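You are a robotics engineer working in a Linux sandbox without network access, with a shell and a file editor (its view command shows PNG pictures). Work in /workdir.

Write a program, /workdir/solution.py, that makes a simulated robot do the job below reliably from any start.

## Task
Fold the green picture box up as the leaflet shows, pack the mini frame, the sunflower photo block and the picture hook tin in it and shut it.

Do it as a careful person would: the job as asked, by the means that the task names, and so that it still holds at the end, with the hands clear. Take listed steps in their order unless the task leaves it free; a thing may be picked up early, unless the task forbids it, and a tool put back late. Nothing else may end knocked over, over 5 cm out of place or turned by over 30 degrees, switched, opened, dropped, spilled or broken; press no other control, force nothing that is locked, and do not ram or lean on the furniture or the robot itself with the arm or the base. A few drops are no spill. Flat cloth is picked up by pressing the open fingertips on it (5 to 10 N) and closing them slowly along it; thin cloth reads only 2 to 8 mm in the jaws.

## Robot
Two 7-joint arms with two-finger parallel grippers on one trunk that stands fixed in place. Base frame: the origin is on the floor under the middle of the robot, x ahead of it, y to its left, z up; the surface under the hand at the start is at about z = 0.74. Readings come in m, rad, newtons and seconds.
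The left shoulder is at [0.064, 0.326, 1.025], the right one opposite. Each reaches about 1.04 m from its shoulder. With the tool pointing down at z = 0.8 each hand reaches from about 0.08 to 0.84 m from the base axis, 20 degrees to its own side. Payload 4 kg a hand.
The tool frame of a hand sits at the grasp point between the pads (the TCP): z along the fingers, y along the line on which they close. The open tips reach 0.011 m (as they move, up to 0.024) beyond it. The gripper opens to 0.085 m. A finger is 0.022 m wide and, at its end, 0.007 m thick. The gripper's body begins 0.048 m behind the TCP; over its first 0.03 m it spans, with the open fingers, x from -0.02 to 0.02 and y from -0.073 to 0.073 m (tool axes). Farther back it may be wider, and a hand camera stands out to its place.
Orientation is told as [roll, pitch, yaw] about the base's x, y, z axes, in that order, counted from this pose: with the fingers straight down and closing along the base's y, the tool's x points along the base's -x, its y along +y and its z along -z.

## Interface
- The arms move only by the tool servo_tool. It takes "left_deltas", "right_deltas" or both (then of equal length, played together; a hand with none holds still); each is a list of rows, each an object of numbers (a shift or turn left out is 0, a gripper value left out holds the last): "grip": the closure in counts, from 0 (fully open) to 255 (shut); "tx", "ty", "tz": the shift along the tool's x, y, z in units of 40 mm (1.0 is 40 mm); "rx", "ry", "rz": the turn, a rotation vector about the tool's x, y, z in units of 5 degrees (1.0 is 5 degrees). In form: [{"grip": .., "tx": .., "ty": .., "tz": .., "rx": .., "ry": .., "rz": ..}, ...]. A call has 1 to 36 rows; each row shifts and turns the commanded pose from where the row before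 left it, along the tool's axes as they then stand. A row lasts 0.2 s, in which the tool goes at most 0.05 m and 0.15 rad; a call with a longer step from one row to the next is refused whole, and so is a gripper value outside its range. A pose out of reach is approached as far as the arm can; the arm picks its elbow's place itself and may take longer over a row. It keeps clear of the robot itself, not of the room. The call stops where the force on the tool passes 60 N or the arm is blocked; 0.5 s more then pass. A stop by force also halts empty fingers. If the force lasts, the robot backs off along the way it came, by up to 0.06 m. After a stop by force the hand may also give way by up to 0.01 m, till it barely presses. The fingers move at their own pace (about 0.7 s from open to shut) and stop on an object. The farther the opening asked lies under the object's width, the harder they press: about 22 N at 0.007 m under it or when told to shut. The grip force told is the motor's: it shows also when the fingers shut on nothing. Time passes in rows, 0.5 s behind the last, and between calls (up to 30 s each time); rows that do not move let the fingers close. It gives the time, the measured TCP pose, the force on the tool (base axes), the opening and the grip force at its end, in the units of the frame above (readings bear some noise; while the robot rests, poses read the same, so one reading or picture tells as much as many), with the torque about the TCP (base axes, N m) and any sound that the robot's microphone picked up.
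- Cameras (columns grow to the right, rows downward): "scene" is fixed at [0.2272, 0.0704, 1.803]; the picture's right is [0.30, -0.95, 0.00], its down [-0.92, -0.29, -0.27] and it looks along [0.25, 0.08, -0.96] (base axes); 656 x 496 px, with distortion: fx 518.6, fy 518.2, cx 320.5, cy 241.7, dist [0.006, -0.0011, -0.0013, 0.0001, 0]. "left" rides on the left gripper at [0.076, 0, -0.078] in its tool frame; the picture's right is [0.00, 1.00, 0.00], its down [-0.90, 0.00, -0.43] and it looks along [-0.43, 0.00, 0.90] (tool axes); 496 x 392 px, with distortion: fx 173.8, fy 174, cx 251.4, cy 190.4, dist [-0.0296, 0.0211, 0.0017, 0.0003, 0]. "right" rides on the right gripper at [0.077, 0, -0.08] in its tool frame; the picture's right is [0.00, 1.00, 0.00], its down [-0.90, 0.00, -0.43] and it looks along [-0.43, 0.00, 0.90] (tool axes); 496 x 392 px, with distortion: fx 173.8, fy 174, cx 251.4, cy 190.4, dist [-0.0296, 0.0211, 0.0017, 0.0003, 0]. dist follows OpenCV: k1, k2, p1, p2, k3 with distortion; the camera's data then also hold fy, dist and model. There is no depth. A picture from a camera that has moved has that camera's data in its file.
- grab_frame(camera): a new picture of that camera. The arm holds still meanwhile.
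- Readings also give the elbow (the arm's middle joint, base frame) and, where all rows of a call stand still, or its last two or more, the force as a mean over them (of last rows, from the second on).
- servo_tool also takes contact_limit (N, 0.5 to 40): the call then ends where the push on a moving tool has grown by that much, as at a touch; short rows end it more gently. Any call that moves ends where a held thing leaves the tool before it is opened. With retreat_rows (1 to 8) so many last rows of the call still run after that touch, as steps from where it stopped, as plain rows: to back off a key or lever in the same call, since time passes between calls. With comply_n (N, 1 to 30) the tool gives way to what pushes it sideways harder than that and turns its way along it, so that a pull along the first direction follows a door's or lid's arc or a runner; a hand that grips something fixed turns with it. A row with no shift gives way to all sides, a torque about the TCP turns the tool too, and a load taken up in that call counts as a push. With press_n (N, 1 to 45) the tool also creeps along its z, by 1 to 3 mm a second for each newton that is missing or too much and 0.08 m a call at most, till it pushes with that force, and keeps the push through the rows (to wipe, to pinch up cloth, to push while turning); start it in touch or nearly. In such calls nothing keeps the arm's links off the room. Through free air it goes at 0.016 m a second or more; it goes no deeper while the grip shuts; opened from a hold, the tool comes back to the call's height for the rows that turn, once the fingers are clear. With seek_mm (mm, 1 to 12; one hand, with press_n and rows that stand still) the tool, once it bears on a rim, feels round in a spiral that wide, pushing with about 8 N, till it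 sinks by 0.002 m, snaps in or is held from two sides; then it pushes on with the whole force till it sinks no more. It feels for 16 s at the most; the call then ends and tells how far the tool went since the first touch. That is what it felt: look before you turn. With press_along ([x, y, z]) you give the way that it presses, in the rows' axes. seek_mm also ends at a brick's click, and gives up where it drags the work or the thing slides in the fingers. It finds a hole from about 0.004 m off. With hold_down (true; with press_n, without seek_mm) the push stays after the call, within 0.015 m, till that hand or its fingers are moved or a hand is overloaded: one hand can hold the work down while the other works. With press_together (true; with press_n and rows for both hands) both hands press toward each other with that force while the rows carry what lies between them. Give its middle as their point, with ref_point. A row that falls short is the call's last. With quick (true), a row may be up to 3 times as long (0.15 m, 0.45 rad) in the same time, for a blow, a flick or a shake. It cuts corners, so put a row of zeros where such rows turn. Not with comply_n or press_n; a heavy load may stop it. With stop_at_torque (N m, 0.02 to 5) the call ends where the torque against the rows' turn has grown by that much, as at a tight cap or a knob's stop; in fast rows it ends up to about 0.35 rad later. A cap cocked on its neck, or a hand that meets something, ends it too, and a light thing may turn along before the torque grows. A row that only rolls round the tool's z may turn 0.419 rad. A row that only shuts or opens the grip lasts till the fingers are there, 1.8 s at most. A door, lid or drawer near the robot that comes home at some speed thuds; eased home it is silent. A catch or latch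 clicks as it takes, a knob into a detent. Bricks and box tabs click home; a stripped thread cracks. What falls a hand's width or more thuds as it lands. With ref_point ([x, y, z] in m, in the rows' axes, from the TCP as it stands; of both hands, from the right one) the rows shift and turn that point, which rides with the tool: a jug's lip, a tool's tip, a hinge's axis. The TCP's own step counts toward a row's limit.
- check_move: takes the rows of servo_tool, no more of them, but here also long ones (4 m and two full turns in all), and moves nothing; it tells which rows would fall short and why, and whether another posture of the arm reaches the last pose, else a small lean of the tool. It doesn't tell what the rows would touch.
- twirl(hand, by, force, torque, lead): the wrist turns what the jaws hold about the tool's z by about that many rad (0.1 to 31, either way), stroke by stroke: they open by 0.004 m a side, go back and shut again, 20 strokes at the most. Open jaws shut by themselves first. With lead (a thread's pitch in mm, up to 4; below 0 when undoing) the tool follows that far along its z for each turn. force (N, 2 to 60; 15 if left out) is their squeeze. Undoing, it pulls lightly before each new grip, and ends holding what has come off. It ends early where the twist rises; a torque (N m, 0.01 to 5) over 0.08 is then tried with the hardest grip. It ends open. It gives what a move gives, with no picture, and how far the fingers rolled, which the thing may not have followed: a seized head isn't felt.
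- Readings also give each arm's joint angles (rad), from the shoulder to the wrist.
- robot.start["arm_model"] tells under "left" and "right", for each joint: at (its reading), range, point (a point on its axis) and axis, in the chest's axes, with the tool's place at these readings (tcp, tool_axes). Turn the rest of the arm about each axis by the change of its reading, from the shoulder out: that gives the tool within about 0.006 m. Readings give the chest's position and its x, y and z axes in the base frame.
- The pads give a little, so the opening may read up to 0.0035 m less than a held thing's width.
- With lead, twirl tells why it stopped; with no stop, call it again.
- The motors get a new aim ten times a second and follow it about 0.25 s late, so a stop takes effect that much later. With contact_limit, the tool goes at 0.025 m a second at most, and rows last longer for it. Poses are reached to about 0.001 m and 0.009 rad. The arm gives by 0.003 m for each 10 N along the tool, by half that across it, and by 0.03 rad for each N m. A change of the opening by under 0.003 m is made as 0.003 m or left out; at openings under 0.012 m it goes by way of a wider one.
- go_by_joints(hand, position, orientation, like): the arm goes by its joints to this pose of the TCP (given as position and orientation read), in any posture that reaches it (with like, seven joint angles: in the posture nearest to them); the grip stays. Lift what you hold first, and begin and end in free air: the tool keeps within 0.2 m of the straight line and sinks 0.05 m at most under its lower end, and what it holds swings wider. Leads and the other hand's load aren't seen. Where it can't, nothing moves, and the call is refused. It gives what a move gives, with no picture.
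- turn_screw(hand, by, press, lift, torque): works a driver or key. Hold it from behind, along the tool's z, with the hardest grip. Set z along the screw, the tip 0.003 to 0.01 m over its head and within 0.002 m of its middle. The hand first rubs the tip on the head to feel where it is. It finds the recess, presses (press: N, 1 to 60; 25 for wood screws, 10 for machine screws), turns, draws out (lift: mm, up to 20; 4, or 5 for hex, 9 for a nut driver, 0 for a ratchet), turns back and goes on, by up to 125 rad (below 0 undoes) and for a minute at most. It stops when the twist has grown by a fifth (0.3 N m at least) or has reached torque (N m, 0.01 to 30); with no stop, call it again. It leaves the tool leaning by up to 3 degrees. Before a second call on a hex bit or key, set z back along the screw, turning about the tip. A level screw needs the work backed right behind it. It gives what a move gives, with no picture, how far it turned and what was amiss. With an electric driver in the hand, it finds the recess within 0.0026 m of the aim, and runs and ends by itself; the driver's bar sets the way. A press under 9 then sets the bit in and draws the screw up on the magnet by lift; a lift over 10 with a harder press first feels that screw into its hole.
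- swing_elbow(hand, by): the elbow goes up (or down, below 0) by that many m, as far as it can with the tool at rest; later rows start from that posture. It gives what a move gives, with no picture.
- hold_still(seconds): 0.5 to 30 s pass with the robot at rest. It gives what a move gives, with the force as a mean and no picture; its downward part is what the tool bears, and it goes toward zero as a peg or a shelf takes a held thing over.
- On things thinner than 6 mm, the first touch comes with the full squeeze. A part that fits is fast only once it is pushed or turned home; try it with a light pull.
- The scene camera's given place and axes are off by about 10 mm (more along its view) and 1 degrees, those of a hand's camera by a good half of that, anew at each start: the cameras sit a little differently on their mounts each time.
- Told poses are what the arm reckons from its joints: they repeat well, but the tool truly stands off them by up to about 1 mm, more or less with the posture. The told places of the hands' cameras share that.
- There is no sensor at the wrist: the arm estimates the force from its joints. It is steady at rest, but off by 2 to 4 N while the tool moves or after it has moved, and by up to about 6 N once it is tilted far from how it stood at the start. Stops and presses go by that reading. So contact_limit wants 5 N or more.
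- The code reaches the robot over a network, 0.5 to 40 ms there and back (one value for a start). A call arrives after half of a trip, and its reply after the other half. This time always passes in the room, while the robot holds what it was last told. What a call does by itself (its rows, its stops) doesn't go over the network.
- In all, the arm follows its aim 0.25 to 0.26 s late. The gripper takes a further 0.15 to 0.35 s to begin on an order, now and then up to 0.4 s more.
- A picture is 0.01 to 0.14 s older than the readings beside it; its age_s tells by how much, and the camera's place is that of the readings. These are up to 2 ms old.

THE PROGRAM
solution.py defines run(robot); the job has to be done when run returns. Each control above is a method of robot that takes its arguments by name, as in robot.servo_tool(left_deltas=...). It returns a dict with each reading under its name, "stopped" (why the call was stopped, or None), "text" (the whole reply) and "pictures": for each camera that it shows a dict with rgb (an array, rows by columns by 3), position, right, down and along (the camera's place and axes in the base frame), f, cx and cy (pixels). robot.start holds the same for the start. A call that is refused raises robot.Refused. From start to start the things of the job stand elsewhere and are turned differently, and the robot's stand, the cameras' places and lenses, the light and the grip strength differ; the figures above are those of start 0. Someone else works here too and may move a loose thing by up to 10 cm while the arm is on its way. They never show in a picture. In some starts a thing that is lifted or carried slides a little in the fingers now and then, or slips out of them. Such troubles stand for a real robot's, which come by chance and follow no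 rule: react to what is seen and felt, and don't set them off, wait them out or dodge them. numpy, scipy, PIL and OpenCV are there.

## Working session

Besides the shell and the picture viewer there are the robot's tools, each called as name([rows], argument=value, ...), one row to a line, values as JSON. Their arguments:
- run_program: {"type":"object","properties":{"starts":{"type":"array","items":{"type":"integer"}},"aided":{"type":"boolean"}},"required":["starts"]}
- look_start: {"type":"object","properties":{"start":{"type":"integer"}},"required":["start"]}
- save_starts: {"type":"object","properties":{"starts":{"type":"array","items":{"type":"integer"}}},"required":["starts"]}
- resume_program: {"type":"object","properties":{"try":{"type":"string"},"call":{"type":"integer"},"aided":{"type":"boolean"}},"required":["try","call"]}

Start 0 reads:
t: 0.0
left_position: [0.4705, 0.272, 1.0331]
left_orientation: [0.0, 0.0, 0.0]
left_force: [0.0, 0.0, 0.0]
left_moment: [0.0, 0.0, 0.0]
left_finger_gap: 0.085
left_finger_force: 0.0
left_joint angles: [2.395, -0.822, 1.436, 1.611, 0.817, 1.642, 2.197]
left_elbow: [0.291, 0.529, 1.316]
right_position: [0.4455, -0.1158, 1.0703]
right_orientation: [0.0, 0.0, -0.001]
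right_force: [0.0, 0.0, 0.0]
right_moment: [0.0, 0.0, 0.0]
right_finger_gap: 0.085
right_finger_force: 0.0
right_joint angles: [0.143, 0.363, -0.536, 1.388, 0.185, 1.442, 2.466]
right_elbow: [0.2059, -0.3149, 1.4191]
chest position: [0.0001, 0.0001, 1.0248]
chest axes: [[1.0, -0.0002, 0.0], [0.0002, 1.0, 0.0], [0.0, 0.0, 1.0]]
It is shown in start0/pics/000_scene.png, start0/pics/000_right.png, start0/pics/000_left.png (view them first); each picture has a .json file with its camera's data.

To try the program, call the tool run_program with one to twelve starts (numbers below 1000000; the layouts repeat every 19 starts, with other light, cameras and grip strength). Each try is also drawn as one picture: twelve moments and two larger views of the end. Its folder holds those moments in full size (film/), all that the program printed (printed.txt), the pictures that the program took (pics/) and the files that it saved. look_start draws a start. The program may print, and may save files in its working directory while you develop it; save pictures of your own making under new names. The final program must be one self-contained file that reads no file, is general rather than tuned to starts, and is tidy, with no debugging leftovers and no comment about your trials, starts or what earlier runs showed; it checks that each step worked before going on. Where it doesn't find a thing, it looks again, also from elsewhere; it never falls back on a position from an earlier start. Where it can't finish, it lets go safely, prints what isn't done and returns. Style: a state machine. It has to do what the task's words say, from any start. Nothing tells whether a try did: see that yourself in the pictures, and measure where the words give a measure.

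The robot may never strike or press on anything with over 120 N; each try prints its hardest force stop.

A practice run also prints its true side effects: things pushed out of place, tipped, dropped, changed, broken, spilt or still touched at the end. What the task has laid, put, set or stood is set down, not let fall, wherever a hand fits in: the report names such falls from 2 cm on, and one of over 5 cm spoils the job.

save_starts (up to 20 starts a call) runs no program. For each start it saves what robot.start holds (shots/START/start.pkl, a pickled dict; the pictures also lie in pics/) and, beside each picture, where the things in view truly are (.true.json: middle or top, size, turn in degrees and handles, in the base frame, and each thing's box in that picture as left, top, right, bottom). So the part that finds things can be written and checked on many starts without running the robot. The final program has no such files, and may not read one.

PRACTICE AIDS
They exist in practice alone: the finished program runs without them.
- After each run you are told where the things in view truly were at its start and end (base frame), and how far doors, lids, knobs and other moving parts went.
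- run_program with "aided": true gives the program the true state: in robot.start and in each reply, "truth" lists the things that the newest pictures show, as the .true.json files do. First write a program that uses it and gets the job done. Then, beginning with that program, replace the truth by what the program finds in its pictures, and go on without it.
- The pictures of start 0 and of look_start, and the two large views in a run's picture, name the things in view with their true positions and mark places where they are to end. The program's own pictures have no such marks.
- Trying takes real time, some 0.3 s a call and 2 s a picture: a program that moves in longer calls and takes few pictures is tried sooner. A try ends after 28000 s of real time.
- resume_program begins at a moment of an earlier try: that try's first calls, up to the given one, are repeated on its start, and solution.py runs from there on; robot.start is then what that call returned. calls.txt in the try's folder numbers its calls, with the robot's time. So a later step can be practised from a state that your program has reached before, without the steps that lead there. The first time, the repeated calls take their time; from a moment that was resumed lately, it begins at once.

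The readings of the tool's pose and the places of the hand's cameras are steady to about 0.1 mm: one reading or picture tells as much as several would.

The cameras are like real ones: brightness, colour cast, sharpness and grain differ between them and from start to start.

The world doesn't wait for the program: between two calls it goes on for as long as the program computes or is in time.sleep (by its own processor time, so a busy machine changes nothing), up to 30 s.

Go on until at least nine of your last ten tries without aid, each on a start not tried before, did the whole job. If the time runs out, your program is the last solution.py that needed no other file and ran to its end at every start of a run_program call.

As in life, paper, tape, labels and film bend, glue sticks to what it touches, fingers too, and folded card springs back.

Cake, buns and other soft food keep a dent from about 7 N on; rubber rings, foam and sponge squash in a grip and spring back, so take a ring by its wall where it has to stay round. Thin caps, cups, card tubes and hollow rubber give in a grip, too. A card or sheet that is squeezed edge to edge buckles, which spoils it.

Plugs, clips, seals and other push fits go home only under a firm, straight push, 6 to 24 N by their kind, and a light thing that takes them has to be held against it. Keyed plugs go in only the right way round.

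```bash
cd /workdir && ls -laR . | head -50 && cat start0/pics/*.json; nproc; free -g; python3 -c "import sys; print(sys.version)"; pip list 2>/dev/null
```

```text
.:
total 16
drwxr-xr-x  4 agent agent 4096 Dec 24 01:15 .
drwxr-xr-x 22 root  root  4096 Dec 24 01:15 ..
drwxr-xr-x  2 agent agent 4096 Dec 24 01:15 pics
drwxr-xr-x  3 agent agent 4096 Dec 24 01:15 start0

./pics:
total 8
drwxr-xr-x 2 agent agent 4096 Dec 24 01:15 .
drwxr-xr-x 4 agent agent 4096 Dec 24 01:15 ..

./start0:
total 12
drwxr-xr-x 3 agent agent 4096 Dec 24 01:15 .
drwxr-xr-x 4 agent agent 4096 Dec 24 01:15 ..
drwxr-xr-x 2 agent agent 4096 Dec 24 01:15 pics

./start0/pics:
total 1116
drwxr-xr-x 2 agent agent   4096 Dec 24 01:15 .
drwxr-xr-x 3 agent agent   4096 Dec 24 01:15 ..
-rw-r--r-- 1 agent agent    273 Jan  1  1970 000_left.json
-rw-r--r-- 1 agent agent 314600 Jan  1  1970 000_left.png
-rw-r--r-- 1 agent agent    273 Jan  1  1970 000_right.json
-rw-r--r-- 1 agent agent 280166 Jan  1  1970 000_right.png
-rw-r--r-- 1 agent agent    275 Jan  1  1970 000_scene.json
-rw-r--r-- 1 agent agent 521320 Jan  1  1970 000_scene.png
{"position": [0.3941, 0.2723, 1.1118], "right": [0.0004, 1.0, 0.0002], "down": [0.9016, -0.0004, 0.4327], "along": [0.4327, 0.0001, -0.9016], "f": 173.8, "cx": 251.4, "cy": 190.4, "fy": 174.0, "dist": [-0.0296, 0.0211, 0.0017, 0.0003, 0], "model": "radial", "age_s": 0.126}{"position": [0.3681, -0.115, 1.1504], "right": [0.0021, 1.0, 0.0001], "down": [0.9017, -0.0019, 0.4325], "along": [0.4325, -0.0007, -0.9017], "f": 173.8, "cx": 251.4, "cy": 190.4, "fy": 174.0, "dist": [-0.0296, 0.0211, 0.0017, 0.0003, 0], "model": "radial", "age_s": 0.12}{"position": [0.2272, 0.0704, 1.803], "right": [0.3038, -0.9527, 0.0], "down": [-0.9182, -0.2928, -0.2668], "along": [0.2542, 0.0811, -0.9637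], "f": 518.6, "cx": 320.5, "cy": 241.7, "fy": 518.2, "dist": [0.006, -0.0011, -0.0013, 0.0001, 0], "model": "radial", "age_s": 0.118}2
               total        used        free      shared  buff/cache   available
Mem:               3           0           3           0           0           3
Swap:              0           0           0
3.13.15 (main, Aug  5 2026, 12:25:43) [GCC 15.3.0]
```

View /workdir/start0/pics/000_scene.png

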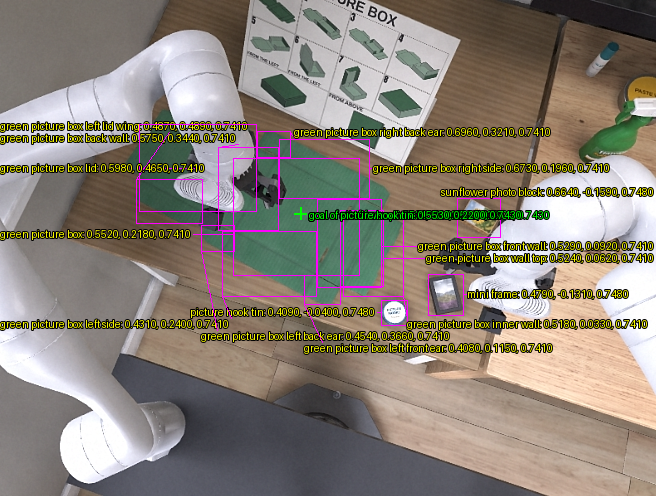

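View /workdir/start0/pics/000_right.png

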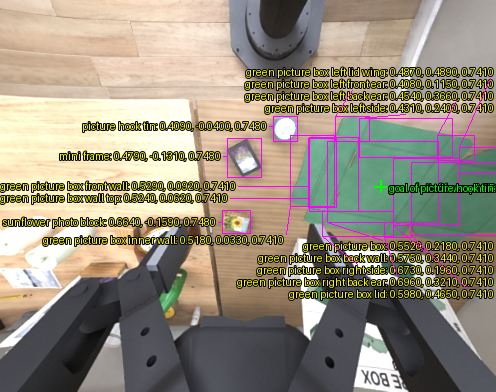

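View /workdir/start0/pics/000_left.png

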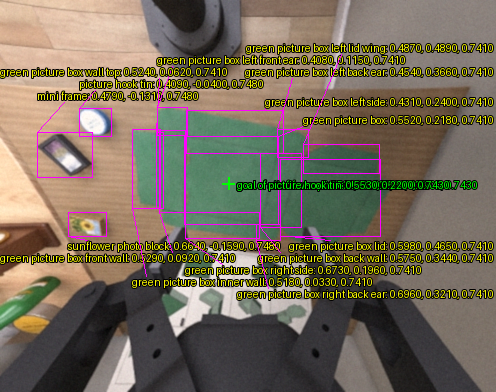

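save_starts(starts=[0,1,2,3,4,5,6,7,8,9,10,11,12,13,14,15,16,17,18])

```text
shots/0: start.pkl, pics/000_scene.true.json, pics/000_right.true.json, pics/000_left.true.json
shots/1: start.pkl, pics/000_scene.true.json, pics/000_right.true.json, pics/000_left.true.json
shots/2: start.pkl, pics/000_scene.true.json, pics/000_right.true.json, pics/000_left.true.json
shots/3: start.pkl, pics/000_scene.true.json, pics/000_right.true.json, pics/000_left.true.json
shots/4: start.pkl, pics/000_scene.true.json, pics/000_right.true.json, pics/000_left.true.json
shots/5: start.pkl, pics/000_scene.true.json, pics/000_right.true.json, pics/000_left.true.json
shots/6: start.pkl, pics/000_scene.true.json, pics/000_right.true.json, pics/000_left.true.json
shots/7: start.pkl, pics/000_scene.true.json, pics/000_right.true.json, pics/000_left.true.json
shots/8: start.pkl, pics/000_scene.true.json, pics/000_right.true.json, pics/000_left.true.json
shots/9: start.pkl, pics/000_scene.true.json, pics/000_right.true.json, pics/000_left.true.json
shots/10: start.pkl, pics/000_scene.true.json, pics/000_right.true.json, pics/000_left.true.json
shots/11: start.pkl, pics/000_scene.true.json, pics/000_right.true.json, pics/000_left.true.json
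shots/12: start.pkl, pics/000_scene.true.json, pics/000_right.true.json, pics/000_left.true.json
shots/13: start.pkl, pics/000_scene.true.json, pics/000_right.true.json, pics/000_left.true.json
shots/14: start.pkl, pics/000_scene.true.json, pics/000_right.true.json, pics/000_left.true.json
shots/15: start.pkl, pics/000_scene.true.json, pics/000_right.true.json, pics/000_left.true.json
shots/16: start.pkl, pics/000_scene.true.json, pics/000_right.true.json, pics/000_left.true.json
shots/17: start.pkl, pics/000_scene.true.json, pics/000_right.true.json, pics/000_left.true.json
shots/18: start.pkl, pics/000_scene.true.json, pics/000_right.true.json, pics/000_left.true.json
```

```bash
cd /workdir && ls -la shots/0 shots/0/pics; cat shots/0/pics/000_scene.true.json; echo; python3 -c "
import pickle
d=pickle.load(open('shots/0/start.pkl','rb'))
for k,v in d.items():
    if k=='pictures':
        for c,p in v.items(): print(c,{a:(b if a!='rgb' else b.shape) for a,b in p.items()})
    else: print(k,v)
"; python3 -c "
import pkgutil
print(sorted(m.name for m in pkgutil.iter_modules() if 'site-packages' in str(m.module_finder)))"; which gcc g++ cc
```

```text
shots/0:
total 2112
drwxr-xr-x  3 agent agent    4096 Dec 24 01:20 .
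drwxr-xr-x 21 agent agent    4096 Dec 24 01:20 ..
drwxr-xr-x  2 agent agent    4096 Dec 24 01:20 pics
-rw-r--r--  1 agent agent 2147679 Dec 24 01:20 start.pkl

shots/0/pics:
total 1068
drwxr-xr-x 2 agent agent   4096 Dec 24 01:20 .
drwxr-xr-x 3 agent agent   4096 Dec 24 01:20 ..
-rw-r--r-- 1 agent agent    273 Jan  1  1970 000_left.json
-rw-r--r-- 1 agent agent 297764 Jan  1  1970 000_left.png
-rw-r--r-- 1 agent agent   3438 Jan  1  1970 000_left.true.json
-rw-r--r-- 1 agent agent    273 Jan  1  1970 000_right.json
-rw-r--r-- 1 agent agent 253265 Jan  1  1970 000_right.png
-rw-r--r-- 1 agent agent   3442 Jan  1  1970 000_right.true.json
-rw-r--r-- 1 agent agent    275 Jan  1  1970 000_scene.json
-rw-r--r-- 1 agent agent 504132 Jan  1  1970 000_scene.png
-rw-r--r-- 1 agent agent   3442 Jan  1  1970 000_scene.true.json
{"time_s": 0.0, "things": [{"name": "green picture box", "centre": [0.552, 0.218, 0.741], "size": [0.193, 0.203, 0.003], "yaw": -10.0, "tilt": 0, "foot_top_z": [0.74, 0.743], "box": [233, 158, 359, 275]}, {"name": "mini frame", "centre": [0.479, -0.131, 0.748], "size": [0.054, 0.076, 0.016], "yaw": -62.0, "tilt": 0, "foot_top_z": [0.74, 0.756], "box": [428, 274, 463, 315]}, {"name": "green picture box inside", "top": [0.553, 0.22, 0.743], "size": [0.166, 0.166], "yaw": -10.0}, {"name": "sunflower photo block", "centre": [0.664, -0.159, 0.748], "size": [0.052, 0.072, 0.016], "yaw": -14.0, "tilt": 0, "foot_top_z": [0.74, 0.756], "box": [457, 198, 500, 237]}, {"name": "picture hook tin", "centre": [0.409, -0.04, 0.748], "size": [0.051, 0.051, 0.016], "yaw": -66.0, "tilt": 0, "foot_top_z": [0.74, 0.756], "box": [381, 300, 407, 325]}, {"name": "green picture box left side", "centre": [0.431, 0.24, 0.741], "moves": "turns", "axis": [0.18, 0.98, 0.0], "pivot": [0.457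, 0.235, 0.741], "now": 0.0, "shut_open": [90.0, 0.0], "box": [222, 231, 316, 296]}, {"name": "green picture box left back ear", "centre": [0.454, 0.366, 0.741], "handles": [[0.469, 0.386, 0.741]], "moves": "turns", "axis": [0.98, -0.18, 0.0], "pivot": [0.448, 0.337, 0.741], "now": 0.0, "shut_open": [90.0, 0.0], "box": [201, 225, 234, 251]}, {"name": "green picture box back wall", "centre": [0.575, 0.344, 0.741], "moves": "turns", "axis": [0.98, -0.18, 0.0], "pivot": [0.571, 0.318, 0.741], "now": -0.0, "shut_open": [90.0, 0.0], "box": [218, 147, 278, 230]}, {"name": "green picture box left front ear", "centre": [0.408, 0.115, 0.741], "handles": [[0.414, 0.09, 0.741]], "moves": "turns", "axis": [-0.98, 0.18, 0.0], "pivot": [0.413, 0.144, 0.741], "now": -0.0, "shut_open": [90.0, 0.0], "box": [304, 275, 340, 304]}, {"name": "green picture box front wall", "centre": [0.529, 0.092, 0.741], "moves": "turns", "axis": [-0.98, 0.18, 0.0], "pivot": [0.534, 0.118, 0.741], "now": -0.0, "shut_open": [90.0, 0.0], "box": [317, 199, 381, 287]}, {"name": "green picture box wall top", "centre": [0.524, 0.062, 0.741], "moves": "turns", "axis": [-0.98, 0.18, 0.0], "pivot": [0.524, 0.066, 0.741], "now": -0.0, "shut_open": [90.0, 0.0], "box": [340, 210, 383, 286]}, {"name": "green picture box right side", "centre": [0.673, 0.196, 0.741], "moves": "turns", "axis": [-0.18, -0.98, 0.0], "pivot": [0.647, 0.2, 0.741], "now": 0.0, "shut_open": [90.0, 0.0], "box": [279, 139, 369, 198]}, {"name": "green picture box left lid wing", "centre": [0.487, 0.489, 0.741], "handles": [[0.474, 0.504, 0.741]], "moves": "turns", "axis": [0.18, 0.98, 0.0], "pivot": [0.507, 0.482, 0.741], "now": 0.0, "shut_open": [90.0, 0.0], "box": [136, 179, 202, 223]}, {"name": "green picture box inner wall", "centre": [0.518, 0.033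, 0.741], "handles": [[0.515, 0.016, 0.741]], "moves": "turns", "axis": [-0.98, 0.18, 0.0], "pivot": [0.523, 0.059, 0.741], "now": 0.0, "shut_open": [90.0, 0.0], "box": [343, 212, 403, 296]}, {"name": "green picture box right back ear", "centre": [0.696, 0.321, 0.741], "handles": [[0.696, 0.344, 0.741]], "moves": "turns", "axis": [0.98, -0.18, 0.0], "pivot": [0.692, 0.292, 0.741], "now": 0.0, "shut_open": [90.0, 0.0], "box": [257, 131, 290, 157]}, {"name": "green picture box lid", "centre": [0.598, 0.465, 0.741], "moves": "turns", "axis": [0.98, -0.18, 0.0], "pivot": [0.58, 0.37, 0.741], "now": 0.0, "shut_open": [90.0, 0.0], "box": [139, 124, 256, 211]}]}
stopped None
text t: 0.0
left_position: [0.4705, 0.272, 1.0331]
left_orientation: [0.0, 0.0, 0.0]
left_force: [0.0, 0.0, 0.0]
left_moment: [0.0, 0.0, 0.0]
left_finger_gap: 0.085
left_finger_force: 0.0
left_joint angles: [2.395, -0.822, 1.436, 1.611, 0.817, 1.642, 2.197]
left_elbow: [0.291, 0.529, 1.316]
right_position: [0.4455, -0.1158, 1.0703]
right_orientation: [0.0, 0.0, -0.001]
right_force: [0.0, 0.0, 0.0]
right_moment: [0.0, 0.0, 0.0]
right_finger_gap: 0.085
right_finger_force: 0.0
right_joint angles: [0.143, 0.363, -0.536, 1.388, 0.185, 1.442, 2.466]
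right_elbow: [0.2059, -0.3149, 1.4191]
chest position: [0.0001, 0.0001, 1.0248]
chest axes: [[1.0, -0.0002, 0.0], [0.0002, 1.0, 0.0], [0.0, 0.0, 1.0]]
t 0.0
left_position [0.4705, 0.272, 1.0331]
left_orientation [0.0, 0.0, 0.0]
left_force [0.0, 0.0, 0.0]
left_moment [0.0, 0.0, 0.0]
left_finger_gap 0.085
left_finger_force 0.0
left_joint angles [2.395, -0.822, 1.436, 1.611, 0.817, 1.642, 2.197]
left_elbow [0.291, 0.529, 1.316]
right_position [0.4455, -0.1158, 1.0703]
right_orientation [0.0, 0.0, -0.001]
right_force [0.0, 0.0, 0.0]
right_moment [0.0, 0.0, 0.0]
right_finger_gap 0.085
right_finger_force 0.0
right_joint angles [0.143, 0.363, -0.536, 1.388, 0.185, 1.442, 2.466]
right_elbow [0.2059, -0.3149, 1.4191]
chest position [0.0001, 0.0001, 1.0248]
chest axes [[1.0, -0.0002, 0.0], [0.0002, 1.0, 0.0], [0.0, 0.0, 1.0]]
scene {'position': array([0.2272, 0.0704, 1.803 ]), 'right': array([ 0.3038, -0.9527,  0.    ]), 'down': array([-0.9182, -0.2928, -0.2668]), 'along': array([ 0.2542,  0.0811, -0.9637]), 'f': 518.6, 'cx': 320.5, 'cy': 241.7, 'fy': 518.2, 'dist': array([ 0.006 , -0.0011, -0.0013,  0.0001,  0.    ]), 'model': 'radial', 'age_s': 0.118, 'rgb': (496, 656, 3)}
right {'position': array([ 0.3681, -0.115 ,  1.1504]), 'right': array([2.1e-03, 1.0e+00, 1.0e-04]), 'down': array([ 0.9017, -0.0019,  0.4325]), 'along': array([ 4.325e-01, -7.000e-04, -9.017e-01]), 'f': 173.8, 'cx': 251.4, 'cy': 190.4, 'fy': 174.0, 'dist': array([-0.0296,  0.0211,  0.0017,  0.0003,  0.    ]), 'model': 'radial', 'age_s': 0.12, 'rgb': (392, 496, 3)}
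left {'position': array([0.3941, 0.2723, 1.1118]), 'right': array([4.e-04, 1.e+00, 2.e-04]), 'down': array([ 9.016e-01, -4.000e-04,  4.327e-01]), 'along': array([ 4.327e-01,  1.000e-04, -9.016e-01]), 'f': 173.8, 'cx': 251.4, 'cy': 190.4, 'fy': 174.0, 'dist': array([-0.0296,  0.0211,  0.0017,  0.0003,  0.    ]), 'model': 'radial', 'age_s': 0.126, 'rgb': (392, 496, 3)}
arm_model {'left': {'at': [2.39424, -0.82292, 1.43623, 1.61024, 0.81612, 1.64183, 2.19702], 'range': [[-3.05433, 3.05433], [-2.19911, 2.19911], [-3.05433, 3.05433], [0.03491, 2.53073], [-3.05433, 3.05433], [-2.04204, 2.04204], [-3.05433, 3.05433]], 'point': [[0.06, 0.33, -0.1284], [0.0637, 0.3261, 0.0], [0.1811, 0.4262, 0.1431], [0.2905, 0.5287, 0.2908], [0.4087, 0.358, 0.3103], [0.4705, 0.2724, 0.3179], [0.4704, 0.2722, 0.1504]], 'axis': [[0.0, 0.0, -1.0], [0.6797, -0.7335, 0.0], [0.5377, 0.4983, 0.6801], [0.5856, 0.3596, -0.7265], [0.5849, -0.808, 0.0715], [0.81, 0.5864, 0.0002], [0.0005, -0.0003, -1.0]], 'slides': [False, False, False, False, False, False, False], 'tcp': [0.4705, 0.2722, 0.0084], 'tool_axes': [[-1.0, -0.0004, -0.0005], [-0.0004, 1.0, -0.0003], [0.0005, -0.0003, -1.0]]}, 'right': {'at': [0.14329, 0.36303, -0.53547, 1.38684, 0.18431, 1.44094, 2.46632], 'range': [[-3.05433, 3.05433], [-2.19911, 2.19911], [-3.05433, 3.05433], [0.03491, 2.53073], [-3.05433, 3.05433], [-2.04204, 2.04204], [-3.05433, 3.05433]], 'point': [[0.06, -0.33, -0.1284], [0.0608, -0.3353, 0.0], [0.1356, -0.331, 0.1967], [0.2057, -0.3153, 0.3945], [0.3635, -0.1814, 0.3687], [0.4455, -0.1157, 0.355], [0.4455, -0.1156, 0.1876]], 'axis': [[0.0, 0.0, 1.0], [-0.1428, 0.9898, 0.0], [-0.3514, -0.0507, -0.9348], [-0.5949, 0.7831, 0.1812], [-0.775, -0.6186, 0.1293], [-0.6239, 0.7815, -0.0006], [-0.0005, 0.0003, 1.0]], 'slides': [False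, False, False, False, False, False, False], 'tcp': [0.4455, -0.1157, 0.0455], 'tool_axes': [[-1.0, 0.0016, -0.0005], [0.0016, 1.0, -0.0003], [0.0005, -0.0003, -1.0]]}}
['OpenGL', 'PIL', 'absl', 'etils', 'fsspec', 'glfw', 'importlib_resources', 'mujoco', 'numpy', 'scipy', 'typing_extensions', 'zipp']which: no gcc in (/usr/local/sbin:/usr/local/bin:/usr/sbin:/usr/bin:/sbin:/bin)
which: no g++ in (/usr/local/sbin:/usr/local/bin:/usr/sbin:/usr/bin:/sbin:/bin)
which: no cc in (/usr/local/sbin:/usr/local/bin:/usr/sbin:/usr/bin:/sbin:/bin)
```

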